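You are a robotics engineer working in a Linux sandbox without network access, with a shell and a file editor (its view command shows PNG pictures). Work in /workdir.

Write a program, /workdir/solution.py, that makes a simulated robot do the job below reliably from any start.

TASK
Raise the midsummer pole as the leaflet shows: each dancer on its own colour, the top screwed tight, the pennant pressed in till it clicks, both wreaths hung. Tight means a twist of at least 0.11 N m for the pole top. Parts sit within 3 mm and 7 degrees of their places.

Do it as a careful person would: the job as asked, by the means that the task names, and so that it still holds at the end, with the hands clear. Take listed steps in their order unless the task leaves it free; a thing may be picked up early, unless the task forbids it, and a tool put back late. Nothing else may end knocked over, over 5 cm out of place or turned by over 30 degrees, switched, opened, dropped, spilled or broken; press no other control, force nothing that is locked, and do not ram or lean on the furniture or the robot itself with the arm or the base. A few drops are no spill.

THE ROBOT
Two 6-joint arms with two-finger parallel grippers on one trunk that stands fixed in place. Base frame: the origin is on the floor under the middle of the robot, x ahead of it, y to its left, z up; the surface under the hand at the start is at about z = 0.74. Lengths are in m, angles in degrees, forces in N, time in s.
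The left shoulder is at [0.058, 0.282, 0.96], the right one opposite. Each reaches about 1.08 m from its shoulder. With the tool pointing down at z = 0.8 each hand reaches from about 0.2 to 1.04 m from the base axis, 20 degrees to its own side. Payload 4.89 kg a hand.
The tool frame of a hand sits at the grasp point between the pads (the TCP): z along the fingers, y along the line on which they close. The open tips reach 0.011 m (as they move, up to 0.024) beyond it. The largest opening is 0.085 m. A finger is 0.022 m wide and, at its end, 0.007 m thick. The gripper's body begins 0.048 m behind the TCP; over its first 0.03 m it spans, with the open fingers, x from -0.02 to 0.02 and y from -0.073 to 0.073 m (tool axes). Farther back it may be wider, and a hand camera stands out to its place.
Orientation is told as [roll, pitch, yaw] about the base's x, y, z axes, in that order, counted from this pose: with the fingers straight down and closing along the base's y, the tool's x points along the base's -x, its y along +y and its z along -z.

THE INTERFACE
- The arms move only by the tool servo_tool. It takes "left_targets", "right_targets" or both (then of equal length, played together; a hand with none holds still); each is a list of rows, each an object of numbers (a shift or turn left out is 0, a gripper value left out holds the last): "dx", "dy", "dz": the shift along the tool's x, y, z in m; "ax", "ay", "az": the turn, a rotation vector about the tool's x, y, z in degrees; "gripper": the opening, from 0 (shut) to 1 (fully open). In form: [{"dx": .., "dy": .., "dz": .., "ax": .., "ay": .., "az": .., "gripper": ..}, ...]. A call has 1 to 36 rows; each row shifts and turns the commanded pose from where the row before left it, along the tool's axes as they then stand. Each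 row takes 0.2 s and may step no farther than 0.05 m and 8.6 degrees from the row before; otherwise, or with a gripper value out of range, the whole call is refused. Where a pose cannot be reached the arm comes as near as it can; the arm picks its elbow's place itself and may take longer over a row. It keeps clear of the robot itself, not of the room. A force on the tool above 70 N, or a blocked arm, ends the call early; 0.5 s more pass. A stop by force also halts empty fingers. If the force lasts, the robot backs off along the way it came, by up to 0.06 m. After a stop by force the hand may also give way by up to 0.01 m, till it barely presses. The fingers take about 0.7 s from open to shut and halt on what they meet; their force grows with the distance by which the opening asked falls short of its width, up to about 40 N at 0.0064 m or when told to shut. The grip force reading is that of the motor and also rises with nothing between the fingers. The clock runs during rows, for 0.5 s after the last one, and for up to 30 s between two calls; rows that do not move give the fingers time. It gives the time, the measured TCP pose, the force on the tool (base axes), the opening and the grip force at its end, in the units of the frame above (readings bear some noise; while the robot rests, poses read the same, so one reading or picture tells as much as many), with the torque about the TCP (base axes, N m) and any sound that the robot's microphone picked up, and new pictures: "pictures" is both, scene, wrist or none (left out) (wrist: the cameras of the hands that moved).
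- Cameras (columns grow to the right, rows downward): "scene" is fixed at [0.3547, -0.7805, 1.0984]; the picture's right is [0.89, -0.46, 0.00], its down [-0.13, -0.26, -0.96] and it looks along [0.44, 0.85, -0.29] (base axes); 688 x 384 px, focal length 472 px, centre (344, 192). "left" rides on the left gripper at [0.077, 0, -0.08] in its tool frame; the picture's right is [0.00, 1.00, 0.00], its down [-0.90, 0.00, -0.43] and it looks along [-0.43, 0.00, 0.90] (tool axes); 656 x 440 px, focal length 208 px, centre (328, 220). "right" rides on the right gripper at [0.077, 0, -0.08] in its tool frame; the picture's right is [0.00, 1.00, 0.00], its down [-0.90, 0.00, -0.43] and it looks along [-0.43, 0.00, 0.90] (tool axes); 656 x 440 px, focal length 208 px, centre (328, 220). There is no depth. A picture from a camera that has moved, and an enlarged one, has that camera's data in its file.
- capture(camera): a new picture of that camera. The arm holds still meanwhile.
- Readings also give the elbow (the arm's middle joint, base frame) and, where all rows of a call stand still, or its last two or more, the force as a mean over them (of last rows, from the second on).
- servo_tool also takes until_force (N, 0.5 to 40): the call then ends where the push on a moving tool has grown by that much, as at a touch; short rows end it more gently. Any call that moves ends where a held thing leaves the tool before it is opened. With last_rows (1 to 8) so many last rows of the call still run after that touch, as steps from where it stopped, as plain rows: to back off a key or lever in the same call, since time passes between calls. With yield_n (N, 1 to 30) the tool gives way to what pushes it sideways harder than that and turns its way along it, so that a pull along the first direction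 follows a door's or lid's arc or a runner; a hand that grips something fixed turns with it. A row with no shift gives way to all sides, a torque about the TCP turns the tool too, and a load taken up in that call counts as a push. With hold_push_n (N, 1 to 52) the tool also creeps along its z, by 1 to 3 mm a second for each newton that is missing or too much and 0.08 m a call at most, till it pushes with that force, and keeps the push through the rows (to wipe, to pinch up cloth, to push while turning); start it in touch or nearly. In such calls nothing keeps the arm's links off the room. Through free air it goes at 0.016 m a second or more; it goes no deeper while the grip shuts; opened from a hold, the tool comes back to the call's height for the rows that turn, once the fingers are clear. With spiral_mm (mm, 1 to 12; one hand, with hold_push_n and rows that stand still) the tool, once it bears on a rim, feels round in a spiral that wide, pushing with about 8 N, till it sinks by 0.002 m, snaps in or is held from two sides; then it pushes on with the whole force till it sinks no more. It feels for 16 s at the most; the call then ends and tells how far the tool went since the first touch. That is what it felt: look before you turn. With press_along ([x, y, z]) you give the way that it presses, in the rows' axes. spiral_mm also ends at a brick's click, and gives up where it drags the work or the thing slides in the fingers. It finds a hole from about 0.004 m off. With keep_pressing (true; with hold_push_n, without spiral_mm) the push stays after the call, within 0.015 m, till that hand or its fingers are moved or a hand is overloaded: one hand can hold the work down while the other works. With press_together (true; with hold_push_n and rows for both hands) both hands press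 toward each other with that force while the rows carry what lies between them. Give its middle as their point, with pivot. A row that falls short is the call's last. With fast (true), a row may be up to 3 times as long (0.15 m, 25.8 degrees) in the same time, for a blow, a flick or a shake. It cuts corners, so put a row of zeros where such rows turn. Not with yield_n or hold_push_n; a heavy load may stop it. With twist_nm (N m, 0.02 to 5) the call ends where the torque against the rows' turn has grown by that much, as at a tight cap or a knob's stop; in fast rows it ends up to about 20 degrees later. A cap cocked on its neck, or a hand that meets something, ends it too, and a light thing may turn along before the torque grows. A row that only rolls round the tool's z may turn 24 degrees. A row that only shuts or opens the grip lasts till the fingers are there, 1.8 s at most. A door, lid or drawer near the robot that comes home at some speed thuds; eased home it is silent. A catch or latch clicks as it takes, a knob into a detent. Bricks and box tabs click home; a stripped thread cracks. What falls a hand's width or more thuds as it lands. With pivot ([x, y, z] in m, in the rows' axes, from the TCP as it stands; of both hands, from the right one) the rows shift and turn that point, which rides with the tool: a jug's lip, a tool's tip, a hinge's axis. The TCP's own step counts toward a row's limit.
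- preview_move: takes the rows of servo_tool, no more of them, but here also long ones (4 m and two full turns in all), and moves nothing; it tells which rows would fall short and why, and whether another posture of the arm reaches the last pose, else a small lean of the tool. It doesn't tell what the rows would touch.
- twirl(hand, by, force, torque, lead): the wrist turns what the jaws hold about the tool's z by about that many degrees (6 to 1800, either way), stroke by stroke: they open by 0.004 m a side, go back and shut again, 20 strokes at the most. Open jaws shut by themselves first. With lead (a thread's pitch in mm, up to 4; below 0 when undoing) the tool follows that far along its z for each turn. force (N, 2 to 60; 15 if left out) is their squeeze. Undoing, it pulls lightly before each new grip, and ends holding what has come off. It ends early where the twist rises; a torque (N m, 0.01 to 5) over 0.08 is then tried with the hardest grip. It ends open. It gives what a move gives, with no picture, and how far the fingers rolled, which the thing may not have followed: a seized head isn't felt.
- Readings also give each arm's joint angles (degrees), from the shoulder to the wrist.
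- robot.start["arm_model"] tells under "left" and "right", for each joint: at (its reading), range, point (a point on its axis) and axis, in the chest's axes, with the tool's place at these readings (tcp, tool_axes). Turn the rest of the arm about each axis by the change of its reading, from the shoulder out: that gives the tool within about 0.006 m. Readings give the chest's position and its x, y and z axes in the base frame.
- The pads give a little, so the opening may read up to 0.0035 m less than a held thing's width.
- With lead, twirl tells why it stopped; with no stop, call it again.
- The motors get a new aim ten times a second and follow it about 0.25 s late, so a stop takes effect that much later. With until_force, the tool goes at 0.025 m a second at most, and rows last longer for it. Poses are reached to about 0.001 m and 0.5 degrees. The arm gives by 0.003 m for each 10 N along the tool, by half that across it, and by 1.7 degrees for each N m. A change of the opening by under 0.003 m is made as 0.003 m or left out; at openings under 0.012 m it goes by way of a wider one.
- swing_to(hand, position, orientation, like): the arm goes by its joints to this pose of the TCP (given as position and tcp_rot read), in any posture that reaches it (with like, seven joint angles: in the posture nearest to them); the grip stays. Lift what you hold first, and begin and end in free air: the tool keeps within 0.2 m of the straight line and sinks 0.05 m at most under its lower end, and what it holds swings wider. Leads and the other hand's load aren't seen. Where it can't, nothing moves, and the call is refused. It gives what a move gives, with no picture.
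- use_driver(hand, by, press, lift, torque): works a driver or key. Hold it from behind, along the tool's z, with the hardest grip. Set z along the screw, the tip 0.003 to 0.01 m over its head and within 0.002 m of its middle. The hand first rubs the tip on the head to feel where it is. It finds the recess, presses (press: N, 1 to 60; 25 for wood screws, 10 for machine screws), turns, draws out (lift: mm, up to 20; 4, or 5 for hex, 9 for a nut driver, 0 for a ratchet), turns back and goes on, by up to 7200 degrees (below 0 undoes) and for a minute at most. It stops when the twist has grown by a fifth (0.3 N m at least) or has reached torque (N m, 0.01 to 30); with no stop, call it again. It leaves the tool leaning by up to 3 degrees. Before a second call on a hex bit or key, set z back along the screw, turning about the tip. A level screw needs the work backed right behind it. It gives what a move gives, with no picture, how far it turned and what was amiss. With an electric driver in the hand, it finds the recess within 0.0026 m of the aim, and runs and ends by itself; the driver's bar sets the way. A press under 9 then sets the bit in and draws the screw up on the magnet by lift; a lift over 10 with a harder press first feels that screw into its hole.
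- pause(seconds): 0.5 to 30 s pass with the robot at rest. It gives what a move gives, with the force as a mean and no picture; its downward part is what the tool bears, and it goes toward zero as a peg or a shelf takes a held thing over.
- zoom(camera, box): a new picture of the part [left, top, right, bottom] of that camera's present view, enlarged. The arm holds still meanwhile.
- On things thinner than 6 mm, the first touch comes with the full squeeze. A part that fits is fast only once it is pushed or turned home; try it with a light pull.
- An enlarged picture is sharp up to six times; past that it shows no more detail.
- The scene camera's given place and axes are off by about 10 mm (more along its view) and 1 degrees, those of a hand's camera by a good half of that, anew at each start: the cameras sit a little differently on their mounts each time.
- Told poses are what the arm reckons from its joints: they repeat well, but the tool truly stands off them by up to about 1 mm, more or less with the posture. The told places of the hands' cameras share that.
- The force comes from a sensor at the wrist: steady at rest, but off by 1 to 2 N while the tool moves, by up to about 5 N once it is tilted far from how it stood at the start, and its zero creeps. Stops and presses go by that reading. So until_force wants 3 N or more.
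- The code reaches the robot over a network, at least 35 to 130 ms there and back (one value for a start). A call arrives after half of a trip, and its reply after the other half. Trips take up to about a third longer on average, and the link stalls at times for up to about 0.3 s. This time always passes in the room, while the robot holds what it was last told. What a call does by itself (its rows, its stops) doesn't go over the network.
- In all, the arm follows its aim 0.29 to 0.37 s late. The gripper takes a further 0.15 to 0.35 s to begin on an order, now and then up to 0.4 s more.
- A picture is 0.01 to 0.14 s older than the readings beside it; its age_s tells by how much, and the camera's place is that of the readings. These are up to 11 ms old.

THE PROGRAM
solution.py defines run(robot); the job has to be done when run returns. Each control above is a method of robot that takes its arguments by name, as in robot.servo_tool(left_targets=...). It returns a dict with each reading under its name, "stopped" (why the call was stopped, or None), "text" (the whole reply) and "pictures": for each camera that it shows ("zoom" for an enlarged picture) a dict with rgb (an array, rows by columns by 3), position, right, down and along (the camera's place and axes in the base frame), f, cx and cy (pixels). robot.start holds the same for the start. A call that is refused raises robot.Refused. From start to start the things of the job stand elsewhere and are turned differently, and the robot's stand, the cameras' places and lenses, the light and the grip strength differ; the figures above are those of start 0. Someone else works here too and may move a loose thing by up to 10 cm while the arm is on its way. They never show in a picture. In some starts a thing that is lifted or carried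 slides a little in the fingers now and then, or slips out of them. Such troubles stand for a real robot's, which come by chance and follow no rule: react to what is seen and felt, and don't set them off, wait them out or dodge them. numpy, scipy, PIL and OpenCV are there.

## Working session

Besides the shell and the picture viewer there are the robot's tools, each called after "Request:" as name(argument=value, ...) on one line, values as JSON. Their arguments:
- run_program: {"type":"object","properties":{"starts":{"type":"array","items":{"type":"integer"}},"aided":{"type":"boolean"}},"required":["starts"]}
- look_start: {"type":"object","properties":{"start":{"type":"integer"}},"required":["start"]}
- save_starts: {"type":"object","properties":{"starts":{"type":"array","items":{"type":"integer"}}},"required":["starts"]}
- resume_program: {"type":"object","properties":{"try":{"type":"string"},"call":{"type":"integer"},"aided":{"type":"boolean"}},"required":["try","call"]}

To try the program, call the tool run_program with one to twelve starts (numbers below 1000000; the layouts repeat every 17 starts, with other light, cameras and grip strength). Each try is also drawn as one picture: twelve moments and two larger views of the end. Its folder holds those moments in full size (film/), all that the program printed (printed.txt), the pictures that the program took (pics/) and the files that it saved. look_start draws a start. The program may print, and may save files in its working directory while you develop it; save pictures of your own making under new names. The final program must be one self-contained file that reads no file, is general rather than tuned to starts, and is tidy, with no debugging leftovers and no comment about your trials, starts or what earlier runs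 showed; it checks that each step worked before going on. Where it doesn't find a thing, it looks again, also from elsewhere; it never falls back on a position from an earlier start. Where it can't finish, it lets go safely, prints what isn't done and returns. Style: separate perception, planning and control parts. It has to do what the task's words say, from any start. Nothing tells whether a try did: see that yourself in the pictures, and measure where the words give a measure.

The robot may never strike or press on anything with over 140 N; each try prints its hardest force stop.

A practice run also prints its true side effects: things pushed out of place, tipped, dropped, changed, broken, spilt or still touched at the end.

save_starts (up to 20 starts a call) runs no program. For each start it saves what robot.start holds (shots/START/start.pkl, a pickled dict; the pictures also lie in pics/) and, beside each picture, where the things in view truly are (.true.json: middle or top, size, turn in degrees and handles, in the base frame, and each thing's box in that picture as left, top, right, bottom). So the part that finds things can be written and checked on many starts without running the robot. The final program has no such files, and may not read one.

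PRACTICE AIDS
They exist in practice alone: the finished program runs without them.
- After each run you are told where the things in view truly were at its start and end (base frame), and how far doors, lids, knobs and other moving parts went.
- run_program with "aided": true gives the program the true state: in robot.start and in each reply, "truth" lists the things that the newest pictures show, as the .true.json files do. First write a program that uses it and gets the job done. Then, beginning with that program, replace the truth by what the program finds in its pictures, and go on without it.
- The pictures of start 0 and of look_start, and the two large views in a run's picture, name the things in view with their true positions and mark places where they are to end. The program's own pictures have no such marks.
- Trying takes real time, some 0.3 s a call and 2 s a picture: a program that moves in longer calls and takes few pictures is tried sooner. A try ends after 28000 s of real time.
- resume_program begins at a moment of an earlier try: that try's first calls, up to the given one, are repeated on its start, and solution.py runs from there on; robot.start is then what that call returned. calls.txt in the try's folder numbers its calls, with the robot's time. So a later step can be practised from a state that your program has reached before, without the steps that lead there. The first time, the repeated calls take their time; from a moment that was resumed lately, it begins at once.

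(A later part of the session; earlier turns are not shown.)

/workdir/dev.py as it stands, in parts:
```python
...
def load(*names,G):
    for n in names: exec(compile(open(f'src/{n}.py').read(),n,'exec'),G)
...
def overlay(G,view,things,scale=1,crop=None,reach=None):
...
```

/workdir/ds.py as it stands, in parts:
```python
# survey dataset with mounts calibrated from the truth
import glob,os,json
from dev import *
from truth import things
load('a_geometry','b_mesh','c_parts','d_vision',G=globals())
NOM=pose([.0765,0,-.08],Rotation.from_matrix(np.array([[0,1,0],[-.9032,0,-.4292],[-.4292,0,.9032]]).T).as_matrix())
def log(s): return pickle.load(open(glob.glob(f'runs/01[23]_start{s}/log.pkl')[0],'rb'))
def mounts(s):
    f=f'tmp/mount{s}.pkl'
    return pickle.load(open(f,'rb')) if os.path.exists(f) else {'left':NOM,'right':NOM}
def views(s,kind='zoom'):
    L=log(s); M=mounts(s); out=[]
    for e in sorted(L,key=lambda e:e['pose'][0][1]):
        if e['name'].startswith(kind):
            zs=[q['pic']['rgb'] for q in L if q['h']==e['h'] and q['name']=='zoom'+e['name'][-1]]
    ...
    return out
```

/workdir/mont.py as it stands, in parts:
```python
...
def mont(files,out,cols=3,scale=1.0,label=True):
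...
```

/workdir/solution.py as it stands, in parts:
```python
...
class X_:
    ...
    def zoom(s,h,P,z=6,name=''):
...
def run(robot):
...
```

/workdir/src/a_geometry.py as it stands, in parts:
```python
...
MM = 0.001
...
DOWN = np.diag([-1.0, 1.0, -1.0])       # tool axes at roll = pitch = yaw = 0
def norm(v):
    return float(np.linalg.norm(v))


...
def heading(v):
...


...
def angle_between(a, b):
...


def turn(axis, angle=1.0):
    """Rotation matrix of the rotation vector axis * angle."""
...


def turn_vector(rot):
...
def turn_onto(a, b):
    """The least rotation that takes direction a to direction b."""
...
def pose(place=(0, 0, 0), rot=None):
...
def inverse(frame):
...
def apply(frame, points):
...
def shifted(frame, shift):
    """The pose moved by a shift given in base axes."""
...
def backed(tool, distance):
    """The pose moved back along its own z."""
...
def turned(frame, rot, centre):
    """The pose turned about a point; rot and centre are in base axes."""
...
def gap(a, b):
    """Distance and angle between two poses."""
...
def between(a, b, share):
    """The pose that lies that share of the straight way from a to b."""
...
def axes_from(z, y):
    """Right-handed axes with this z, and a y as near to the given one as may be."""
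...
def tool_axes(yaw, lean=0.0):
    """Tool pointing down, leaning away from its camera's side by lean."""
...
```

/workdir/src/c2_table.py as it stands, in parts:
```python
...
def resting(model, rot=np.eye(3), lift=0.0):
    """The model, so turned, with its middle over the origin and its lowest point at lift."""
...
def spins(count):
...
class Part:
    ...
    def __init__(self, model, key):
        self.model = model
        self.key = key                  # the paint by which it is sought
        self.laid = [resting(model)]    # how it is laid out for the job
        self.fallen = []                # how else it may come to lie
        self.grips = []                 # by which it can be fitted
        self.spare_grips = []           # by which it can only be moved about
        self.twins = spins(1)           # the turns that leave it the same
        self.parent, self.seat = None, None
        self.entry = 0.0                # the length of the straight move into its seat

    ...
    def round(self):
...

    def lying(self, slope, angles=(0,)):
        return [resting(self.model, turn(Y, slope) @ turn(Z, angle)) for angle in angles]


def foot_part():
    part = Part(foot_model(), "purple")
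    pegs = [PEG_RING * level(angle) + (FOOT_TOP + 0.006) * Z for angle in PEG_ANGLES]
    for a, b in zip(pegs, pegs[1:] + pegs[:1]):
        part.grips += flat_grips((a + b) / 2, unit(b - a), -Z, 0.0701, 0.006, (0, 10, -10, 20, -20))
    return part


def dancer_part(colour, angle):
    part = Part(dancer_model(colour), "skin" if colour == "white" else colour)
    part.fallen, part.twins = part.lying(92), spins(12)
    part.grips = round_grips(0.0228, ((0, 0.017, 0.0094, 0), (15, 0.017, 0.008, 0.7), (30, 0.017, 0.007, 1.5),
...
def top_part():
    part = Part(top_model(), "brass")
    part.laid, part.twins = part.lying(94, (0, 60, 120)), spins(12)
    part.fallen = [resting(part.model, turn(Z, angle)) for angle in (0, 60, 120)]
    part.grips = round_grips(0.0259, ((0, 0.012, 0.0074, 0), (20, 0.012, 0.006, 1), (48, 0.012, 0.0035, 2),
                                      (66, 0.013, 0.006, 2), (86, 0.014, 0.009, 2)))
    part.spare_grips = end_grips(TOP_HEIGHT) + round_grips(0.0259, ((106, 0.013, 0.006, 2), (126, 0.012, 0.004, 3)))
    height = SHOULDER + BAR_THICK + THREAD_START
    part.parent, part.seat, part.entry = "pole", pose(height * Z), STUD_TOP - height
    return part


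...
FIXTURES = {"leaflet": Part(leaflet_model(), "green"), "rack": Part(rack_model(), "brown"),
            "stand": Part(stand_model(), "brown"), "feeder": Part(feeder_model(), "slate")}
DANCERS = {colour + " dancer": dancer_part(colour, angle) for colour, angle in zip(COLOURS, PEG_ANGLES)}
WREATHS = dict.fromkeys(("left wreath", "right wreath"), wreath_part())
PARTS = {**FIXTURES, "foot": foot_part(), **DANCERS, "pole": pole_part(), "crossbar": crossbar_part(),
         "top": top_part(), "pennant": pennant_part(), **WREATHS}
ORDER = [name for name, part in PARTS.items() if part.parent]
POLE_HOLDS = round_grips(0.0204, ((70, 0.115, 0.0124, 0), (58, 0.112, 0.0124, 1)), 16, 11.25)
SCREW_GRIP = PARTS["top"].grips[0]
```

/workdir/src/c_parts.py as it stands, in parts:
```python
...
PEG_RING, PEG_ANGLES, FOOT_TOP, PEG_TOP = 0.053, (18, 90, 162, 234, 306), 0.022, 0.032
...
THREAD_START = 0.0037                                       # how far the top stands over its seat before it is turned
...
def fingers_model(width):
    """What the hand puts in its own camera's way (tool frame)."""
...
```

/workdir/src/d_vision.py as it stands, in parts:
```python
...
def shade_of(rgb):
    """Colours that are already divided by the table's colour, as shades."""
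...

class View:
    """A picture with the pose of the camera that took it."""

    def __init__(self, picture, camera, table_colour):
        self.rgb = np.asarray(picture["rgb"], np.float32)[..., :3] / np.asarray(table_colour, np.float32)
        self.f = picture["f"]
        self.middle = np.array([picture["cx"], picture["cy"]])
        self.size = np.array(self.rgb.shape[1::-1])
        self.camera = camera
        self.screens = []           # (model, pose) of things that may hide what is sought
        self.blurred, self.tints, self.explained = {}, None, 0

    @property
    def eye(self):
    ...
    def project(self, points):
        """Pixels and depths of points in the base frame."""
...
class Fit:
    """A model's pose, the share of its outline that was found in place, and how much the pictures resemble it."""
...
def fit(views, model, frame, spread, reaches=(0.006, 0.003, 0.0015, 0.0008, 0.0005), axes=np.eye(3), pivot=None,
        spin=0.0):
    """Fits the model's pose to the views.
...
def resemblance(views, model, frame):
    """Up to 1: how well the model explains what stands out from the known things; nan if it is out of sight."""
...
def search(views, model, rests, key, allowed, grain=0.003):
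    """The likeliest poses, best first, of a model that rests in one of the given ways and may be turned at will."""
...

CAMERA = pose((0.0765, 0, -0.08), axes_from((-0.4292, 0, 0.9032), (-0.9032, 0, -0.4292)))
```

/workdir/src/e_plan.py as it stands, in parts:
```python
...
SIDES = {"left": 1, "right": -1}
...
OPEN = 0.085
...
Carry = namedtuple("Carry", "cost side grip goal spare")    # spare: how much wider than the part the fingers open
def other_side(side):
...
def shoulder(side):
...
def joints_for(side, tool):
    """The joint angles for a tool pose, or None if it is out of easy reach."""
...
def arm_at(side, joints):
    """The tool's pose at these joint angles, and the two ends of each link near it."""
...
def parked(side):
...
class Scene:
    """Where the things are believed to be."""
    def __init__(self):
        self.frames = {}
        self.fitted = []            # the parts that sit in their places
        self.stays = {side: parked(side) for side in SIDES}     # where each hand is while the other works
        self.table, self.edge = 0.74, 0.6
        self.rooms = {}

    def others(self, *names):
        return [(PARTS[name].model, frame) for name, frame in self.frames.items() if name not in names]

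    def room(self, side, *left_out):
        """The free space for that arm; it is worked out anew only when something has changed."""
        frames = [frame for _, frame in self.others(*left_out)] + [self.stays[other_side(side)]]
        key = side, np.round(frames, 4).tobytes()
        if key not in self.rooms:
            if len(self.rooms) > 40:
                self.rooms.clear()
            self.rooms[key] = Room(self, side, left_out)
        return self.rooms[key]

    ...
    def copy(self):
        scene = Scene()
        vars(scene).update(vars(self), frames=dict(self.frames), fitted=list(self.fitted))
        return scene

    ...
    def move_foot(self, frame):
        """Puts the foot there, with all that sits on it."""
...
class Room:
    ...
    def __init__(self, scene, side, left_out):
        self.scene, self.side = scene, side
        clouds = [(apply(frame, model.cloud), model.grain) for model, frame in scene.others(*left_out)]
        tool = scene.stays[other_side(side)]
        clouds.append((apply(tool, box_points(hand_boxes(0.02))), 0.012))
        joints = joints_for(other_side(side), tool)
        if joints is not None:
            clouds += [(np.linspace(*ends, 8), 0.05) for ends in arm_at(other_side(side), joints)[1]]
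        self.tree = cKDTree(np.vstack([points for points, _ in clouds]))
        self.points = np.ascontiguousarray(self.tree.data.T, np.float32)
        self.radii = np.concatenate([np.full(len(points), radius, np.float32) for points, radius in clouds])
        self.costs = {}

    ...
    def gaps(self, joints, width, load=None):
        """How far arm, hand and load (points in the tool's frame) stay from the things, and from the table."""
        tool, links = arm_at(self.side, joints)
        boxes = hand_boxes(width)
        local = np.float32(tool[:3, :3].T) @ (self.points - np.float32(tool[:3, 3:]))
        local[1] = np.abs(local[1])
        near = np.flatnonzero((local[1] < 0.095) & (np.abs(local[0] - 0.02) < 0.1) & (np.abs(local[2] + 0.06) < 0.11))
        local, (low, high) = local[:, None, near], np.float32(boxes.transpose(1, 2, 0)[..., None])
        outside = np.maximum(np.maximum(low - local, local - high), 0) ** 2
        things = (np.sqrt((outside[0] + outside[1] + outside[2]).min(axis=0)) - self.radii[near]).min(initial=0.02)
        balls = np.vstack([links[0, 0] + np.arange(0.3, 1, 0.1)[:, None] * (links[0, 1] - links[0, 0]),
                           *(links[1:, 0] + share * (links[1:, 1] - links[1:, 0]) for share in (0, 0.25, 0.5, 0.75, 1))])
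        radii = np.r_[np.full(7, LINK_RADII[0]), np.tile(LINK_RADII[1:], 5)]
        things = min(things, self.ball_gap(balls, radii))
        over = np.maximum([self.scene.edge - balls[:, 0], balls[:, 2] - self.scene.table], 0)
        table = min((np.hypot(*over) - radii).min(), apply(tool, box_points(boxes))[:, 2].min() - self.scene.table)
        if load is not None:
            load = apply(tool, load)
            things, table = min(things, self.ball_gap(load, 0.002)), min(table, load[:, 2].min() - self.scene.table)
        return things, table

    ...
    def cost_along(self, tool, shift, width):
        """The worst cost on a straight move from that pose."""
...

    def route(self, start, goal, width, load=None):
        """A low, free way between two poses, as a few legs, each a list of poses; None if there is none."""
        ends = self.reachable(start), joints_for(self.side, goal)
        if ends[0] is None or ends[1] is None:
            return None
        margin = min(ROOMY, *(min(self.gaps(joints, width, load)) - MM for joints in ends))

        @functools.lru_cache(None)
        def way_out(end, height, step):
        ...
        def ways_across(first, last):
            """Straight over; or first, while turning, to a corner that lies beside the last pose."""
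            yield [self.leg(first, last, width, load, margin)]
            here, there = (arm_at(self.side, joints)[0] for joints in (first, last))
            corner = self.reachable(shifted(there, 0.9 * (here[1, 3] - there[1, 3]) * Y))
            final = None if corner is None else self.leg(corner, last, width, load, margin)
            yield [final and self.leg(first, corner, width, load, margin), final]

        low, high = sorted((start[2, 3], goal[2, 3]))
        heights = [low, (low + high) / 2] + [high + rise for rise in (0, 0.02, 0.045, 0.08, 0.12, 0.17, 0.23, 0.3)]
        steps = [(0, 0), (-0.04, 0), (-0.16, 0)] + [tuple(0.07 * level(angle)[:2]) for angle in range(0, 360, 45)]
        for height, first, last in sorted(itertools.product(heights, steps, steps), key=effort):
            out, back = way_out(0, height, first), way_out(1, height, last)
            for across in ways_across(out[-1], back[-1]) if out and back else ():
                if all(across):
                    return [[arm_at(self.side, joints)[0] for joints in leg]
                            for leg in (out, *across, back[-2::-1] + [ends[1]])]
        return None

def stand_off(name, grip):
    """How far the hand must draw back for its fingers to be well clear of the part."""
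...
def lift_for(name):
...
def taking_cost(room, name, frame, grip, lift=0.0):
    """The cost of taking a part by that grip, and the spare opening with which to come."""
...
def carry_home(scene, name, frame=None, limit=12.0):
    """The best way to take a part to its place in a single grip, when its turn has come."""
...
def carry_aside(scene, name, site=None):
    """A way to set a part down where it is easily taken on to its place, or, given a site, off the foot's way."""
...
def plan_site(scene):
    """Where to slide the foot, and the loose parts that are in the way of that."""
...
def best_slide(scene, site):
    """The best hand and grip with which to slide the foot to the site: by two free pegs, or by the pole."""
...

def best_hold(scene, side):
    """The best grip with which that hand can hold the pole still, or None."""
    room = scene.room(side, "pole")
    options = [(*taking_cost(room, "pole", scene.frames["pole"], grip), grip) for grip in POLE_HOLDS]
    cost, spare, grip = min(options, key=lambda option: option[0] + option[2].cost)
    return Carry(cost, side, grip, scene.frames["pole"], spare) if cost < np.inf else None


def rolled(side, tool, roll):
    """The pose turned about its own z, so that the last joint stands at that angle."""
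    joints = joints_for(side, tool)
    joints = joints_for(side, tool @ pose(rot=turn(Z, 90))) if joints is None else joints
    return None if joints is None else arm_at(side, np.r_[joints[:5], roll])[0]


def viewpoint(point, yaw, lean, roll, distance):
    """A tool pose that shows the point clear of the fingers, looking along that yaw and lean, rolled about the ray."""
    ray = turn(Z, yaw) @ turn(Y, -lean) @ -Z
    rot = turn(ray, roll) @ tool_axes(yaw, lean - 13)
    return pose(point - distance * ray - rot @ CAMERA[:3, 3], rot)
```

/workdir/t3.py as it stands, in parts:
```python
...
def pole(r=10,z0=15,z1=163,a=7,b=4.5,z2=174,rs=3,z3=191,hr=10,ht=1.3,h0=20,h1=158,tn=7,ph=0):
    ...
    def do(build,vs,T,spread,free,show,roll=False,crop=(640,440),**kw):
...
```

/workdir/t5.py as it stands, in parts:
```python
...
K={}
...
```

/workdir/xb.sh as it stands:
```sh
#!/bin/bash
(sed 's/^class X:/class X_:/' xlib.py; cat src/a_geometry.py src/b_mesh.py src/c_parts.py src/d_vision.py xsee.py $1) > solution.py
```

```bash
cd /workdir && for r in 008 010 011 014; do echo "=== $r"; python - <<EOF
s=open('runs/${r}_start0/solution.py').read()
i=s.rfind('def run(')
print(s[i:][:5500])
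EOF
done; cat runs/014_start0/printed.txt | cut -c1-260 | head -40
```

```text
=== 008
def run(robot):
    x=XX(robot); h='right'
    x.to('left',pose([0.55,0.40,1.05],rpy(0,0,0)))
    F=pose([0.788,0.0429,0.74],turn(Z,177.8)); R=rpy(0,0,-11.25)
    P=pose([.81007,-.2902,.747],turn(Z,-90)); G=pose(P[:3,3]+Z*.150,R)
    x.to(h,shifted(G,Z*.09),grip=.5)
    x.fine(h,G); x.grip(h,0); say(x,h,'gripped'); held=inverse(x.T(h))@P
    x.to(h,shifted(G,Z*.03),step=.005); x.to(h,shifted(G,Z*.085)); say(x,h,'lifted')
    x.view(h,apply(x.T(h)@held,[0,0,.10]),2.5,'pole_a')
    Pg=F@pose(Z*.006); 
    if abs(wrap(heading((Pg@inverse(held))[:3,1])-90))>90: Pg=Pg@pose(rot=turn(Z,180))
    G=Pg@inverse(held); x.to(h,shifted(G,Z*.085)); x.fine(h,shifted(G,Z*.02)); say(x,h,'over')
    x.view(h,Pg[:3,3]+Z*.03,6,'pole_b'); x.view(h,apply(x.T(h)@held,[0,0,.16]),4,'pole_c')
    x.to(h,shifted(G,-Z*.005),step=.002,until_force=4); say(x,h,'down %.4f'%G[2,3])
    if x.T(h)[2,3]>G[2,3]+.002:
        x.servo(h,[{}]*3,hold_push_n=10,spiral_mm=3); say(x,h,'spiral')
    if x.T(h)[2,3]>G[2,3]+.002: return x.save()
    x.grip(h,.04); x.to(h,shifted(G,Z*.09))
    B=pose([.7137,-.3151,.74],turn(Z,142.16)); R=rpy(0,0,-37.84); G=pose(B[:3,3]+Z*.0265,R)
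    x.to(h,pose([.68,-.15,1.0],R)); x.to(h,shifted(G,Z*.1)); x.fine(h,G); x.grip(h,0); say(x,h,'gripped'); held=inverse(x.T(h))@B
    x.to(h,pose([.66,-.25,.9],R)); x.to(h,pose([.68,-.1,.99],R))
    Bg=F@pose(Z*.173); G=Bg@inverse(held); x.to(h,shifted(G,Z*.04)); x.fine(h,shifted(G,Z*.028))
    x.to(h,shifted(G,-Z*.005),step=.002,until_force=4); say(x,h,'down %.4f'%G[2,3])
    if x.T(h)[2,3]>G[2,3]+.002:
        x.servo(h,[{}]*3,hold_push_n=10,spiral_mm=3); say(x,h,'spiral')
    x.grip(h,.04); x.to(h,shifted(G,Z*.07)); x.view(h,Bg[:3,3]+Z*.02,3,'bar2')
    x.to(h,pose([.68,-.1,1.03],rpy(0,0,0)))
    # top: lean 35 deg, hand over the cap side
    a=unit([-.74,-.67,-.07]); Tt=pose([.82384,-.06173,.75439],axes_from(a,Z)); 
    t=-a*np.cos(np.radians(50))-Tt[:3,1]*np.sin(np.radians(50)); R=axes_from(t,np.cross(Z,t)); 
    if R[2,0]<0: R=R@turn(Z,180)
    c=apply(Tt,[0,0,.012]); G=pose(c-t*.014,R); G=shifted(G,Z*(.7415-min(apply(G,[[.011,0,.0245],[-.011,0,.0245]])[:,2])))
    x.to(h,pose([.72,-.14,.9],R),grip=.55); x.to(h,shifted(G,-t*.05)); x.fine(h,G); x.grip(h,0); say(x,h,'top gripped'); held=inverse(x.T(h))@Tt
    x.to(h,shifted(G,Z*.07)); x.see(h,top_model(),x.T(h)@held,[.002,.001,.002,3,3,180],3,'top held')
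    best=None
    for yaw in range(0,360,10):
        S=pose([.70,-.22,.74],turn(Z,yaw)); G=S@inverse(held)
        if best is None or G[0,2]>best[0,2]: best=G
    G=best; print(G[:3,:3])
    x.to(h,shifted(G,Z*.1)); x.to(h,shifted(G,Z*.006)); x.see(h,top_model(),x.T(h)@held,[.002,.001,.002,3,3,180],3,'top held2')
    x.to(h,shifted(G,-Z*.004),step=.002,until_force=3); say(x,h,'down %.4f'%G[2,3])
    x.grip(h,.045); x.to(h,shifted(G,-G[:3,2]*.06)); 
    R=rpy(0,0,0); x.to(h,pose([.70,-.22,.88],R)); S=x.see(h,top_model(),pose([.70,-.22,.74]),[.003,.003,0,0,0,180],4,'top stands')
    x.save()

=== 010
def run(robot):
    x=XX(robot); h='right'; tot=0
    def s(t):
        r=x.last; print(t,tot,'z%.4f'%r[h+'_position'][2],'yaw',r[h+'_tcp_rot'][2],'Fz',r[h+'_wrist_force'][2],'Mz',r[h+'_moment'][2],[l[:120] for l in r['text'].split('\n') if not l.startswith(('left_','right_','time','chest','left joints','right joints'))] or '')
    def back():
        z=x.T(h)[2,3]; x.servo(h,[dict(gripper=.034/.085)])
        q=x.last['right_joint angles'][6]; n=int((q+160)/23); x.servo(h,[dict(az=-23.)]*n)
        x.to(h,pose([.7878,.0429,z+.004],rpy(0,0,x.last[h+'_tcp_rot'][2]))); x.grip(h,0)
    done=False
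    for k in range(5):
        back()
        for i in range(3):
            y=x.last[h+'_tcp_rot'][2]
            x.servo(h,[dict(az=10.)]*10,hold_push_n=15,twist_nm=.06); tot+=round(wrap(y-x.last[h+'_tcp_rot'][2])); s('turn')
            if x.last['stopped']: done=True; break
        if done: break
    for i in range(12):
        if x.last['right_joint angles'][6]>160: back()
        y=x.last[h+'_tcp_rot'][2]
        x.servo(h,[dict(az=2.)]*4+[{}]*2,hold_push_n=25); tot+=round(wrap(y-x.last[h+'_tcp_rot'][2])); s('fine')

=== 011
def run(robot):
    x=XX(robot); h='right'; tot=152
    def s(t):
        r=x.last; print(t,tot,'z%.4f'%r[h+'_position'][2],'F',r[h+'_wrist_force'],'Mz',r[h+'_moment'][2],r.get('right_mean moment',''),[l[:60] for l in r['text'].split('\n') if not l.startswith(('left_','right_','time','chest','left joints','right joints'))] or '')
    R=tool_axes(-24,70); P=np.array([.7878,.0429,.86]); G=pose(P-R[:,2]*.012,R)
    x.to('left',pose([.6,.2,.92],R),grip=.6); x.to('left',shifted(G,-R[:,2]*.06)); x.fine('left',G); x.grip('left',0); say(x,'left','hold')
    def back():
        z=x.T(h)[2,3]; x.servo(h,[dict(gripper=.034/.085)])
        q=x.last['right_joint angles'][6]; n=int((q+160)/23); x.servo(h,[dict(az=-23.)]*n)
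        x.to(h,pose([.7878,.0429,z],rpy(0,0,x.last[h+'_tcp_rot'][2]))); x.grip(h,0)
    done=False
    for k in range(6):
        back()
        for i in range(2):
            y=x.last[h+'_tcp_rot'][2]
            x.servo(h,[dict(az=10.)]*15,hold_push_n=2,twist_nm=.06); tot+=round(wrap(y-x.last[h+'_tcp_rot'][2])); s('turn')
            if x.last['stopped']: done=True; break
        if done: break
    for i in range(16):
        if x.last['right_joint angles'][6]>160: back()
        y=x.last[h+'_tcp_rot'][2]
        x.servo(h,[dict(az=2. if i<10 else 6.)]*3+[{}]*2); tot+=round(wrap(y-x.last[h+'_tcp_rot'][2])); s('fine')
    say(x,'left')

=== 014
def run(robot):
    x=XX(robot); h='right'
    x.servo(h,[dict(gripper=.034/.085)]); x.to(h,shifted(x.T(h),Z*.06))
    x.servo('left',[dict(gripper=.5)]); x.to('left',shifted(x.T('left'),-x.T('left')[:3,2]*.07)); x.to('left',pose([.65,.3,.95],tool_axes(0,20)))
    yaw=x.last['right_joint angles'][6]; n=int(abs(yaw)/23)
    if n: x.servo(h,[dict(az=-23.*np.sign(yaw))]*n)
    P=pose([.8103,-.2095,.745],turn(Z,10)); PM=pennant_model(); TM=top_model()
    G=pose([0,0,.023+.0244],DOWN)
    x.to(h,shifted(P@G,Z*.24),grip=.3); x.to(h,shifted(P@G,Z*.05))
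    P=x.see(h,PM,P,[.002,.002,.001,2,2,3],3,'pen')
    x.fine(h,P@G); x.grip(h,0); say(x,h,'pen grip')
    H=inverse(x.T(h))@P
    x.to(h,shifted(x.T(h),Z*.04),step=.015); say(x,h,'lift')
    x.to(h,shifted(x.T(h),Z*.215))
    TT=pose([.7878,.0429,.924]); D=pose([.7878,.0429,.924+.0546+.008],turn(Z,10))
    x.to(h,shifted(D@inverse(H),Z*.015)); 
    H=inverse(x.T(h))@x.see(h,PM,x.T(h)@H,[.002,.002,.002,3,3,5],3,'pen held')
    TT=x.see(h,TM,TT,[.002,.002,.001,1,1,30],2.5,'top')
    D[:2,3]=TT[:2,3]
    x.fine(h,D@inverse(H)); x.view(h,D[:3,3],3,'hover')
    x.servo(h,[dict(dz=.002)]*16,until_force=4); say(x,h,'in %.1f'%(((x.T(h)@H)[2,3]-.924-.0546)*1e3))
    for i in range(5):
        x.servo(h,[dict(dz=.0015),{},{}]); say(x,h,'push %.1f'%(((x.T(h)@H)[2,3]-.924-.0546)*1e3))
    x.view(h,D[:3,3],2,'pushed')
    x.servo(h,[dict(gripper=.02/.085)]); x.to(h,shifted(x.T(h),Z*.055))
    Q=x.see(h,PM,shifted(D,-Z*.024),[.002,.002,.006,2,2,5],2.5,'pen in')
    x.grip(h,0); say(x,h,'shut')
    x.servo(h,[dict(dz=.002)]*20,until_force=4); say(x,h,'touch tip %.4f'%(x.T(h)[2,3]-.0244))
    for i in range(6):
        x.servo(h,[dict(dz=.0015),{},{}]); say(x,h,'press tip %.4f'%(x.T(h)[2,3]-.0244))
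    x.to(h,shifted(x.T(h),Z*.04),grip=.5); x.to(h,pose([.6,-.3,1.1],DOWN))
    h='left'; WM=wreath_model()
    for W,lam,end in ((pose([.8186,.2199,.7477],axes_from([.693,.7176,.0698],[0,0,1.])),0,1),(pose([.7286,.3869,.7477],axes_from([.2074,.9758,.0698],[0,0,1.])),20,-1)):
        R=tool_axes(heading(W[:3,2]),-lam); tip=tip_reach(.056)
        def gp(W):
            R=tool_axes(heading(W[:3,2]),-lam); d=(W[2,3]-.7415-.011*np.sin(np.radians(lam)))/np.cos(np.radians(lam))
            return pose(W[:3,3]+R[:,2]*(d-tip),R)
        x.to(h,shifted(gp(W),Z*.15),grip=.07/.085); x.to(h,shifted(gp(W),Z*.05))
        W=x.see(h,WM,W,[.003,.003,.0005,1,1,5],2,'wreath')
        x.fine(h,gp(W)); x.grip(h,0); say(x,h,'wreath grip')
        H=inverse(x.T(h))@W
        x.to(h,shifted(x.T(h),Z*.1)); H2=inverse(x.T(h))@x.see(h,WM,x.T(h)@H,[.002,.002,.002,5,5,5],1.6,'held')
        side=level(178)*-end
        D=pose(np.array([.7878,.0429,.918-.0007-EYE])+side*.0723,axes_from(Z,-level(178+90)*np.sign((H2[:3,:3].T@Z)[1]*-1)))
        T=D@inverse(H2)
        if T[1,2]>0: D=D@pose(rot=turn(Z,180)); T=D@inverse(H2)
        pre=shifted(T,side*.024)
        x.to(h,shifted(pre,-T[:3,2]*.1+Z*.03)); x.to(h,pre)
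        H2=inverse(x.T(h))@x.see(h,WM,x.T(h)@H2,[.002,.002,.002,5,5,5],1.6,'held2')
        x.see(h,crossbar_model(),pose([.7878,.0429,.912],turn(Z,178)),[.002,.002,.002,1,1,2],1.5,'bar')
        T=D@inverse(H2); x.fine(h,shifted(T,side*.022))
        x.to(h,T,step=.004,until_force=3); say(x,h,'threaded'); x.fine(h,T,1); x.view(h,D[:3,3]+Z*.015,1.6,'thr')
        x.servo(h,[dict(gripper=.064/.085)]); x.to(h,shifted(x.T(h),-T[:3,2]*.05),step=.02)
        x.see(h,WM,shifted(D,-Z*.003),[.002,.002,.002,5,5,5],2,'hung')
        x.to(h,shifted(x.T(h),-T[:3,2]*.05+Z*.03)); x.to(h,pose([.72,.33,.95],tool_axes(0,20)))
    x.save()

 see pen [ 810.4 -209.4  745.5] [ 0.2  0.7 -0.7] 0.52 0.23
 fine [-0.3  0.1 -0.5] [ 0.  -0.1 -0.2]
pen grip [0.8108, -0.2098, 0.7924] [0.2, 0.6, 9.1] F [0.0, -0.9, 0.4] M [0.04, 0.0, 0.0] w 0.006 37.9 | []
lift [0.8117, -0.2103, 0.8328] [0.3, 0.6, 9.1] F [-0.4, -0.3, -0.1] M [0.04, -0.05, -0.02] w 0.006 37.9 | []
 see pen held [785.8  36.3 999.9] [0.2 0.3 0.8] 0.82 0.19
 see top [787.4  42.5 924.1] [  0.    0.  -12.3] 0.73 0.78
 fine [0.4 0.6 0.3] [ 0.1 -0.2  0.1]
in -9.8 [0.7875, 0.0426, 1.0159] [-0.1, -0.5, 9.1] F [-0.4, 0.2, 1.0] M [0.0, -0.04, 0.01] w 0.006 38.0 | ["stopped in row 12 (right hand): the force on the tool changed by as much as was asked; the commanded pose now lies on the row's line, as far along as th
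push -9.9 [0.7873, 0.0426, 1.0158] [-0.1, -0.6, 9.1] F [-0.4, 0.1, 4.6] M [0.0, -0.04, -0.01] w 0.006 37.6 | []
push -9.9 [0.7876, 0.0425, 1.0158] [-0.1, -0.6, 9.1] F [-0.3, 0.0, 6.0] M [0.04, 0.02, 0.0] w 0.006 37.7 | []
push -9.9 [0.7875, 0.0427, 1.0158] [-0.3, -0.5, 9.1] F [0.1, 0.1, 6.8] M [0.13, -0.05, -0.01] w 0.006 37.9 | []
push -10.0 [0.7874, 0.0427, 1.0157] [-0.3, -0.6, 9.1] F [-0.2, 0.1, 10.7] M [0.07, -0.01, -0.01] w 0.006 38.6 | []
push -10.1 [0.7872, 0.0427, 1.0156] [-0.3, -0.6, 9.1] F [-0.4, 0.0, 12.4] M [0.07, -0.04, -0.01] w 0.006 37.7 | []
 see pen in [787.   42.3 963.9] [ 0.2  0.2 -0.5] 0.6 0.17
shut [0.7872, 0.0423, 1.0438] [-0.3, -0.6, 9.1] F [0.0, -0.2, -0.1] M [0.02, 0.0, -0.02] w 0.006 38.0 | []
touch tip 1.0198 [0.7866, 0.0422, 1.0442] [-0.2, -0.7, 9.1] F [-0.1, -0.1, 0.3] M [0.02, -0.01, -0.01] w 0.006 38.4 | ["stopped in row 4 (right hand): the force on the tool changed by as much as was asked; the commanded pose now lies on the row's line, as far 
press tip 1.0195 [0.7865, 0.0423, 1.0439] [-0.2, -0.7, 9.1] F [0.0, 0.1, 4.8] M [0.02, 0.01, -0.01] w 0.006 38.2 | []
press tip 1.0195 [0.7868, 0.0417, 1.0439] [-0.1, -0.7, 9.1] F [-0.4, 0.2, 6.3] M [0.05, 0.02, -0.01] w 0.006 38.2 | []
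press tip 1.0193 [0.7863, 0.0414, 1.0437] [-0.1, -0.9, 9.1] F [0.0, 0.4, 9.1] M [0.03, 0.02, -0.01] w 0.006 37.3 | []
press tip 1.0192 [0.7866, 0.0414, 1.0436] [-0.1, -0.9, 9.1] F [-0.1, 0.3, 11.5] M [0.02, 0.07, -0.01] w 0.006 38.3 | []
press tip 1.0192 [0.7862, 0.0419, 1.0436] [-0.2, -1.0, 9.1] F [0.1, -0.1, 13.0] M [0.02, 0.06, 0.0] w 0.006 38.0 | []
press tip 1.0182 [0.7862, 0.0416, 1.0426] [-0.1, -1.0, 9.1] F [0.1, 0.4, 15.7] M [0.02, 0.01, 0.0] w 0.006 38.5 | ['heard: snap']
 see wreath [820.3 220.7 747. ] [-0.7  0.3 -2.1] 0.96 0.92
 fine [-0.5 -0.3  0.1] [-0.  -0.1  0. ]
wreath grip [0.8202, 0.2208, 0.7608] [0.0, 0.0, 44.0] F [-0.2, -0.2, 0.6] M [0.02, -0.02, 0.02] w 0.0559 39.6 | []
 see held [821.3 221.4 845.8] [ 0.3 -0.8  0. ] 0.92 0.97
 see held2 [884.1  41.7 881.1] [-0.1 -0.  -4.6] 0.87 0.73
 see bar [788.   43.2 911.6] [ 0.1  0.3 -3.3] 0.83 0.78
 fine [ 3.6  1.3 15.2] [ 0.3 -1.3 -2.9]
threaded [0.8852, 0.0533, 0.8981] [16.9, -85.3, -106.4] F [-2.6, 3.9, -6.2] M [-0.87, -0.18, 0.28] w 0.0557 38.1 | ['the left forearm leant on something, up to 67 N', 'hardest press of base, trunk or arm so far: 61 N', 'stops so far: 1', 'stopped in row 3 (lef
 fine [21.9  0.9 42.8] [ 0.5 -2.9 -2.1]
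 see hung [860.4  40.3 878.5] [ 0.3 -1.  -0.2] 0.06 0.08
 see wreath [728.5 388.7 746.9] [-0.   0.1 -3.4] 0.92 0.94
 fine [-1.5 -0.2 23. ] [-0.  -1.3  1.7]
wreath grip [0.7284, 0.3944, 0.7868] [-0.9, 19.6, 75.9] F [0.1, 0.3, -1.1] M [-0.11, 0.01, -0.02] w 0.0 29.0 | ['hardest press of base, trunk or arm so far: 68 N', 'stops so far: 4, the hardest at 70 N']
 see held [728.7 387.6 847.2] [-0.3 -0.  -1.7] 0.05 0.28
 see held2 [691.3  46.1 882.6] [-0.  0. -0.] 0.06 0.17
 see bar [787.8  42.9 912.1] [-0.  -0.   0.1] 0.0 0.0
 fine [ 0.1  0.9 -0.5] [ 0.3 -0.1  0.2]
threaded [0.7183, 0.0836, 0.8917] [-8.3, -66.6, -85.2] F [-2.1, 2.7, -4.4] M [-0.72, -0.17, 0.19] w 0.0 28.8 | ['hardest press of base, trunk or arm so far: 68 N', 'stops so far: 4, the hardest at 70 N']
```

View /workdir/start0/pics/000_scene.png

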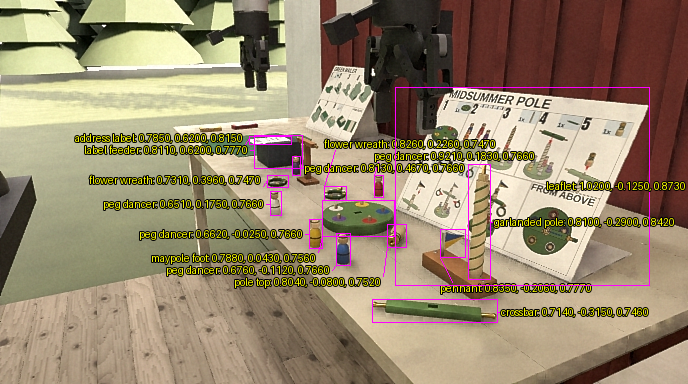

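```bash
cd /workdir && export OMP_NUM_THREADS=1 OPENBLAS_NUM_THREADS=1 && cp -r tmp tmp_bak_found 2>/dev/null; (python t6.py 0 1 2 3 4 5 6 7 8 > tmp/t6a.txt 2>&1 &) ; python t6.py 9 10 11 12 13 14 15 16 > tmp/t6b.txt 2>&1; sleep 25; cat tmp/t6a.txt tmp/t6b.txt; rm -rf tmp_bak_found; ls runs/014_start0/pics | head; head -c 600 runs/014_start0/calls.txt; python - <<EOF
import pickle
d=pickle.load(open('/workdir/shots/0/start.pkl','rb')); print(list(d)); print({k:(v if k!='rgb' else v.shape) for k,v in d['pictures']['left'].items()})
EOF
```

```text
0: leaflet 0.76 [ 0.92 -0.14] -84 white 0.74(1) /0.65 | t33
1: leaflet 0.70 [1.09 0.07] -108 t29
2: leaflet 0.69 [1.07 0.13] -72 white 0.80(0) /0.66 | t29
3: leaflet 0.75 [1.09 0.08] -91 t29
4: leaflet 0.78 [ 1.03 -0.16] -91 t31
5: leaflet 0.75 [ 0.94 -0.11] -100 white 0.82(1) /0.70 | t32
6: leaflet 0.73 [1.07 0.07] -100 top 0.85(2) /0.71 | t33
7: leaflet 0.77 [1.01 0.12] -91 white 0.72(1) /0.62 | t30
9: leaflet 0.72 [1.07 0.05] -87 white 0.76(1) /0.70 | t31
10: leaflet 0.78 [1.09 0.1 ] -76 pen 0.68(6) /0.37 | t31
11: leaflet 0.68 [1.02 0.16] -100 wreath 0.89(2) 0.88(5) /0.46 | white 0.79(0) /0.71 | t33
12: leaflet 0.74 [1.1 0.2] -104 white 0.75(0) /0.63 | t32
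13: leaflet 0.73 [1.05 0.04] -80 t31
14: leaflet 0.79 [ 1.09 -0.04] -91 t31
15: leaflet 0.79 [ 1.06 -0.04] -80 white 0.74(1) /0.62 | t29
16: leaflet 0.74 [0.99 0.02] -91 t32
138_zoom.json
138_zoom.png
145_zoom.json
145_zoom.png
146_zoom.json
146_zoom.png
150_zoom.json
150_zoom.png
158_zoom.json
158_zoom.png
1 1.8 s servo_tool
2 3.3 s servo_tool
3 4.7 s servo_tool
4 5.6 s servo_tool
5 7.8 s servo_tool
6 9.8 s servo_tool
7 10.9 s servo_tool
8 11.0 s zoom
9 13.9 s servo_tool
10 15.1 s servo_tool
11 16.0 s servo_tool
12 16.1 s zoom
13 16.1 s zoom
14 19.6 s servo_tool
15 20.9 s servo_tool
16 22.3 s servo_tool
17 26.0 s servo_tool
18 28.0 s servo_tool
19 29.3 s servo_tool
20 30.3 s servo_tool
21 31.8 s servo_tool
22 33.4 s servo_tool
23 35.1 s servo_tool
24 36.9 s servo_tool
25 37.8 s servo_tool
26 38.7 s servo_tool
27 43.0 s servo_tool
28 44.4 s servo_tool
29 45.5 s servo_tool
30 45.5 s zoom
31 47.3 s['stopped', 'text', 'time', 'left_position', 'left_tcp_rot', 'left_wrist_force', 'left_moment', 'left_opening', 'left_gripper_force', 'left_joint angles', 'left_elbow', 'right_position', 'right_tcp_rot', 'right_wrist_force', 'right_moment', 'right_opening', 'right_gripper_force', 'right_joint angles', 'right_elbow', 'chest position', 'chest axes', 'pictures', 'arm_model']
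{'position': array([0.5773, 0.2778, 1.0925]), 'right': array([-1.1e-03,  1.0e+00, -6.0e-04]), 'down': array([0.9036, 0.0013, 0.4283]), 'along': array([ 0.4283, -0.    , -0.9036]), 'f': 207.5, 'cx': 328.0, 'cy': 220.0, 'age_s': 0.125, 'rgb': (440, 656, 3)}
```

```bash
cd /workdir && export OMP_NUM_THREADS=1 OPENBLAS_NUM_THREADS=1 && cat tmp/t6a.txt | tail -1; cat > t12.py <<'EOF'
from t5 import *
ims=[]
for s in map(int,sys.argv[1:]):
    vs=views(s); F=pickle.load(open(f'tmp/found{s}.pkl','rb'))
    for k,fs in F.items():
        if k!='white':
            for f in fs:
                for v in vs: v.screens.append((K[k][0],f))
    m,rs,key,name=K['white']
    fr=search(vs,m,rs,key,allowed)
    out=[]
    for sc,f in fr[:3]:
        r=fit(vs,m,f,[.003,.003,.0003,.3,.3,0],reaches=(.004,.002,.001))
        out.append('%.2f %s sup %.2f sc %.2f'%(sc,np.round(f[:2,3],2),r.support,r.score))
        v=min(vs,key=lambda v:norm(v.project(f[:3,3])[0]-v.size/2))
        ims.append(overlay(globals(),v,[(m,f)],2,(200,200)))
    print(s,' | '.join(out))
mont(ims,'tmp/m.png',6)
EOF
python t12.py 0 2 9 11
```

```text
8: leaflet 0.76 [1.09 0.07] -96 wreath 0.89(1) 0.69(5) /0.39 | t30
0 0.74 [0.65 0.17] sup 0.55 sc 0.76 | 0.74 [0.65 0.17] sup 0.55 sc 0.75 | 0.72 [0.65 0.17] sup 0.55 sc 0.75
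2 0.80 [0.88 0.38] sup 0.59 sc 0.80 | 0.80 [0.88 0.38] sup 0.56 sc 0.81 | 0.80 [0.88 0.38] sup 0.57 sc 0.80
9 0.76 [0.68 0.38] sup 0.63 sc 0.84 | 0.71 [0.68 0.38] sup 0.67 sc 0.84 | 0.70 [0.68 0.38] sup 0.67 sc 0.84
11 0.79 [0.65 0.47] sup 0.69 sc 0.80 | 0.72 [0.65 0.47] sup 0.68 sc 0.80 | 0.71 [1.02 0.03] sup 0.15 sc 0.71
```

View /workdir/tmp/m.png

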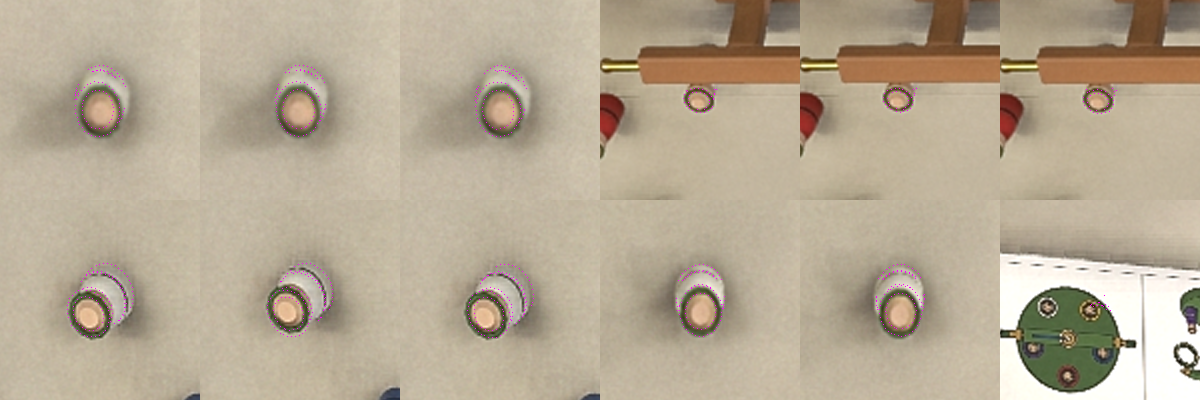

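```bash
cd /workdir && python - <<'EOF'
import re
p='src/d_vision.py'; s=open(p).read()
s=s.replace('''class View:
    """A picture with the pose of the camera that took it."""

    def __init__(self, picture, camera, table_colour):
        self.rgb = np.asarray(picture["rgb"], np.float32)[..., :3] / np.asarray(table_colour, np.float32)
''','''def exposure(rgb):
    """How bright the table top comes out in a picture that is divided by its usual colour."""
    shade = shade_of(rgb[::6, ::6])
    plain = (np.abs(shade[..., 0]) < 0.08) & (np.abs(shade[..., 1]) < 0.1) & (shade[..., 2] > -0.7)
    return float(np.clip(np.exp(np.median(shade[plain][:, 2])), 0.7, 1.4)) if plain.mean() > 0.1 else 1.0


class View:
    """A picture with the pose of the camera that took it."""

    def __init__(self, picture, camera, table_colour):
        self.rgb = np.asarray(picture["rgb"], np.float32)[..., :3] / np.asarray(table_colour, np.float32)
        self.rgb /= exposure(self.rgb)
''')
s=s.replace('''        self.screens = []           # (model, pose) of things that may hide what is sought
''','''        self.tool = None            # the pose of the hand that bears the camera
        self.in_hand = []           # (model, pose) of its fingers and of what they hold
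        self.screens = []           # (model, pose) of all things that may hide what is sought
''')
s=s[:s.index('\n\nCAMERA = ')]
open(p,'w').write(s)

p='src/c2_table.py'; s=open(p).read()
s=s.replace('''        self.twins = spins(1)           # the turns that leave it the same
''','''        self.twins = spins(1)           # the turns that leave it the same
        self.looks = spins(1)           # those of them that change its pattern
''')
s=s.replace('''    def lying(self, slope, angles=(0,)):
        return [resting(self.model, turn(Y, slope) @ turn(Z, angle)) for angle in angles]
''','''    def lying(self, slope, angles=(0,)):
        return [resting(self.model, turn(Y, slope) @ turn(Z, angle)) for angle in angles]

    def squared(self, frame):
        """A round part's pose, spun so that its y is level; it is that to which its grips refer."""
        if not self.round:
            return frame
        return pose(frame[:3, 3], axes_from(frame[:3, 2], Y if abs(frame[2, 2]) > 0.9 else np.cross(Z, frame[:3, 2])))

    def nearest(self, frame, goal):
        """Of the poses that are the same as goal for this part, the one that is turned least from frame."""
        if self.round:
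            return pose(goal[:3, 3], turn_onto(frame[:3, 2], goal[:3, 2]) @ frame[:3, :3])
        return min((goal @ twin for twin in self.twins), key=lambda same: gap(frame, same)[1])
''')
s=s.replace('''    part.laid, part.twins = part.lying(94, (0, 60, 120)), spins(12)
    part.fallen = [resting(part.model, turn(Z, angle)) for angle in (0, 60, 120)]
''','''    part.laid, part.fallen = part.lying(94, (0, 60, 120)), [resting(part.model)]
    part.twins, part.looks = spins(12), spins(6)[:3]
''')
open(p,'w').write(s)
EOF
cat > src/d2_sight.py <<'EOF'


# =============================================================================
# PERCEPTION: the hand cameras' mounts, and where the things are
# =============================================================================
CAMERA = pose((0.0765, 0, -0.08), axes_from((-0.4292, 0, 0.9032), (-0.9032, 0, -0.4292)))   # as built, tool frame
SEARCH_ORDER = [*FIXTURES, "foot", *list(DANCERS)[:-1], "crossbar", *WREATHS, "pole", "pennant", "top", "white dancer"]
COARSE, FINE = (0.012, 0.006, 0.003, 0.0015, 0.0008, 0.0005), (0.003, 0.0015, 0.0008, 0.0005)

# How far a pose may be off: three shifts and three turns.
ON_LEVEL = (0.005, 0.005, 0.0001, 0.2, 0.2, 6)      # lying on the table (base axes)
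IN_SEAT = (0.002, 0.002, 0.0001, 0.7, 0.7, 2)       # fitted (base axes)
ANYHOW = (0.006, 0.006, 0.006, 8, 8, 8)
FIRM = (0.0015, 0.001, 0.0001, 1, 0.3, 3)           # held as it was taken (tool axes)
SLID = (0.006, 0.001, 0.006, 2, 15, 5)              # moved between the pads (tool axes)


def merit_of(found):
    return np.nan_to_num(found.score) + found.support


def screened(views, scene, *left_out):
    """The views, told which of the known things may stand in the way."""
    for view in views:
        view.screens = view.in_hand + scene.others(*left_out)
    return views


def fit_part(views, name, frame, spread, reaches=COARSE[1:], axes=np.eye(3), pivot=None):
    """Fits a part's pose; a round one keeps its spin, whichever way its pattern faces."""
    part = PARTS[name]
    spin = 40.0 * (len(part.looks) > 1)
    found = max((fit(views, part.model, frame @ look, spread, reaches, axes, pivot, spin) for look in part.looks),
                key=merit_of)
    found.frame = part.nearest(frame, found.frame)
    return found


def region(low, high):
    return lambda points: ((points[:, :2] > low) & (points[:, :2] < high)).all(axis=1)


def around(place, distance):
    return region(place[:2] - distance, place[:2] + distance)


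def find(views, scene, name, allowed, fallen=False):
    """Seeks a thing that lies about, within the allowed region. Gives its Fit, or None."""
    part, large = PARTS[name], name in FIXTURES
    rests = [shifted(rest, scene.table * Z) for rest in part.laid + part.fallen * fallen]
    entries = search(views, part.model, rests, part.key, allowed, 0.007 if large else 0.003)
    if large:
        return Fit(entries[0][1], 1.0, entries[0][0]) if entries and entries[0][0] > 0.35 else None
    fits = [fit_part(views, name, frame, ON_LEVEL, COARSE[1:4]) for score, frame in entries[:5] if score > 0.25]
    best = max(fits, key=merit_of, default=None)
    if best is None or merit_of(best) < 0.7:
        return None
    best.frame = part.squared(best.frame)
    return best


def looks_gone(views, scene, name):
    """Whether the views show plainly that a thing is not where it is believed to be."""
    part = PARTS[name]
    views = screened(views, scene, name)
    if not resemblance(views, part.model, scene.frames[name]) < 0.4:
        return False
    found = fit_part(views, name, scene.frames[name], ON_LEVEL, COARSE[1:4])
    return merit_of(found) < 0.55 or gap(found.frame, scene.frames[name])[0] > 0.006


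def calibrate(sightings, foot):
    """A camera's mount and the foot's pose, from pairs of a tool pose and the foot's pose as that camera saw it.

    Also gives the largest miss that is left."""
    def solved(x):
        return CAMERA @ pose(x[:3] * MM, turn(x[3:6])), pose(foot[:3, 3] + x[6:9] * MM, turn(Z, x[9]) @ foot[:3, :3])

    def misses(x):
        mount, frame = solved(x)
        errors = [inverse(frame) @ tool @ mount @ seen for tool, seen in sightings]
        return np.array([np.r_[apply(error, FOOT_TOP * Z) - FOOT_TOP * Z, turn_vector(error[:3, :3])]
                         for error in errors])

    def weighed(x):
        return np.r_[(misses(x) / np.repeat([0.0004, 0.15], 3)).ravel(), x[:6] / np.repeat([8, 0.8], 3), x[8] / 3]

    x = least_squares(weighed, np.zeros(10), loss="soft_l1").x
    return (*solved(x), np.linalg.norm(misses(x)[:, :3], axis=1).max())


def pose_in_hand(view, name, frame, touch):
    """Fits a held part, which may have slid or swung about the point where the pads touch it."""
    axes, pivot = view.tool[:3, :3], apply(frame, touch)
    spread = np.array(FIRM) * ((1, 1, 1, 1, 1, 0.1) if name == "pole" else 1)
    firm = fit_part([view], name, frame, spread, FINE, axes, pivot)
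    swings = (0,) if firm.support > 0.75 else (0, 8, -8, 20, -20)
    slid = max((fit_part([view], name, turned(frame, turn(axes[:, 1], swing), pivot), SLID, COARSE, axes, pivot)
                for swing in swings), key=merit_of)
    return slid if merit_of(slid) > merit_of(firm) + 0.12 else firm


class Eye:
    """A hand's camera."""

    def __init__(self, robot, hand):
        self.robot, self.hand = robot, hand
        self.mount, self.calibrated = CAMERA, False
        self.table_colour = None
        self.lens = View(robot.start["pictures"][hand.side], CAMERA, (1, 1, 1))

    def view(self, box=None):
        """A new picture: the whole, or the box (left, top, right, bottom) of it enlarged."""
        if box is None:
            picture = self.robot.capture(camera=self.hand.side)["pictures"][self.hand.side]
        else:
            picture = self.robot.zoom(camera=self.hand.side, box=[float(side) for side in box])["pictures"]["zoom"]
        if self.table_colour is None:
            self.table_colour = np.median(np.asarray(picture["rgb"])[100:380, 130:530, :3].reshape(-1, 3), axis=0)
        view = View(picture, self.hand.tool @ self.mount, self.table_colour)
        view.tool = self.hand.tool
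        view.in_hand = [(fingers_model(self.hand.opening), view.tool)]
        if self.hand.holds:
            view.in_hand.append((PARTS[self.hand.holds].model, view.tool @ self.hand.held))
        return view

    def view_of(self, name, frame, margin=0.012):
        """A new picture, enlarged round a thing."""
        self.lens.camera = self.hand.tool @ self.mount
        pixels, depths = self.lens.project(apply(frame, PARTS[name].model.points))
        pad, size = margin * self.lens.f / max(depths.mean(), 0.05), self.lens.size
        low, high = np.clip([pixels.min(axis=0) - pad, pixels.max(axis=0) + pad], 0, size)
        half = size / 2 * max(((high - low) / size).max(), 1 / 6)
        if half[0] > 0.47 * size[0]:
            return self.view()
        middle = np.clip((low + high) / 2, half, size - half)
        return self.view(np.r_[middle - half, middle + half])
EOF
cat > src/f_control.py <<'EOF'


# =============================================================================
# CONTROL: moving and gripping
# =============================================================================
STRIDE, SWING = 0.04, 8.0       # the most that one row shifts and turns in free air


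class Mishap(Exception):
    """A step did not go as it should."""


def eased(way, pace):
    """Poses, one for each row, that follow a line of poses and start and stop gently."""
    steps = [max(moved / STRIDE, turning / SWING) / pace + 1e-9 for moved, turning in map(gap, way, way[1:])]
    marks = np.r_[0, np.cumsum(steps)]
    if marks[-1] < 0.05:
        return way[-1:]
    count = int(np.ceil(marks[-1])) + 3
    speeds = np.minimum(1, (np.minimum(np.arange(count), np.arange(count)[::-1]) + 0.5) / 3)
    along = np.interp(np.cumsum(speeds) / speeds.sum() * marks[-1], marks, np.arange(len(way)))
    indices = np.minimum(along.astype(int), len(way) - 2)
    return [between(way[index], way[index + 1], at - index) for index, at in zip(indices, along)]


class Hand:
    """An arm with its gripper."""

    def __init__(self, robot, side, readings):
        self.robot, self.side = robot, side
        self.readings = readings            # the robot's last reply, shared by both hands
        self.aim = self.tool                # the commanded pose
        self.holds, self.held = None, None  # the name of the part in the fingers, and its pose in the tool's frame

    def read(self, name):
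        return np.array(self.readings[f"{self.side}_{name}"], float)

    @property
    def tool(self):
        rot = Rotation.from_euler("xyz", self.read("tcp_rot"), degrees=True).as_matrix()
        return pose(self.read("position"), rot @ DOWN)

    @property
    def opening(self):
        return float(self.read("opening"))

    @property
    def roll(self):
        return float(self.read("joint angles")[-1])

    def heard(self, sound):
        return any(sound in line for line in self.readings["text"].split("\n") if line.startswith("heard"))

    def send(self, rows, **options):
        """Plays the rows; tells whether the robot stopped before their end."""
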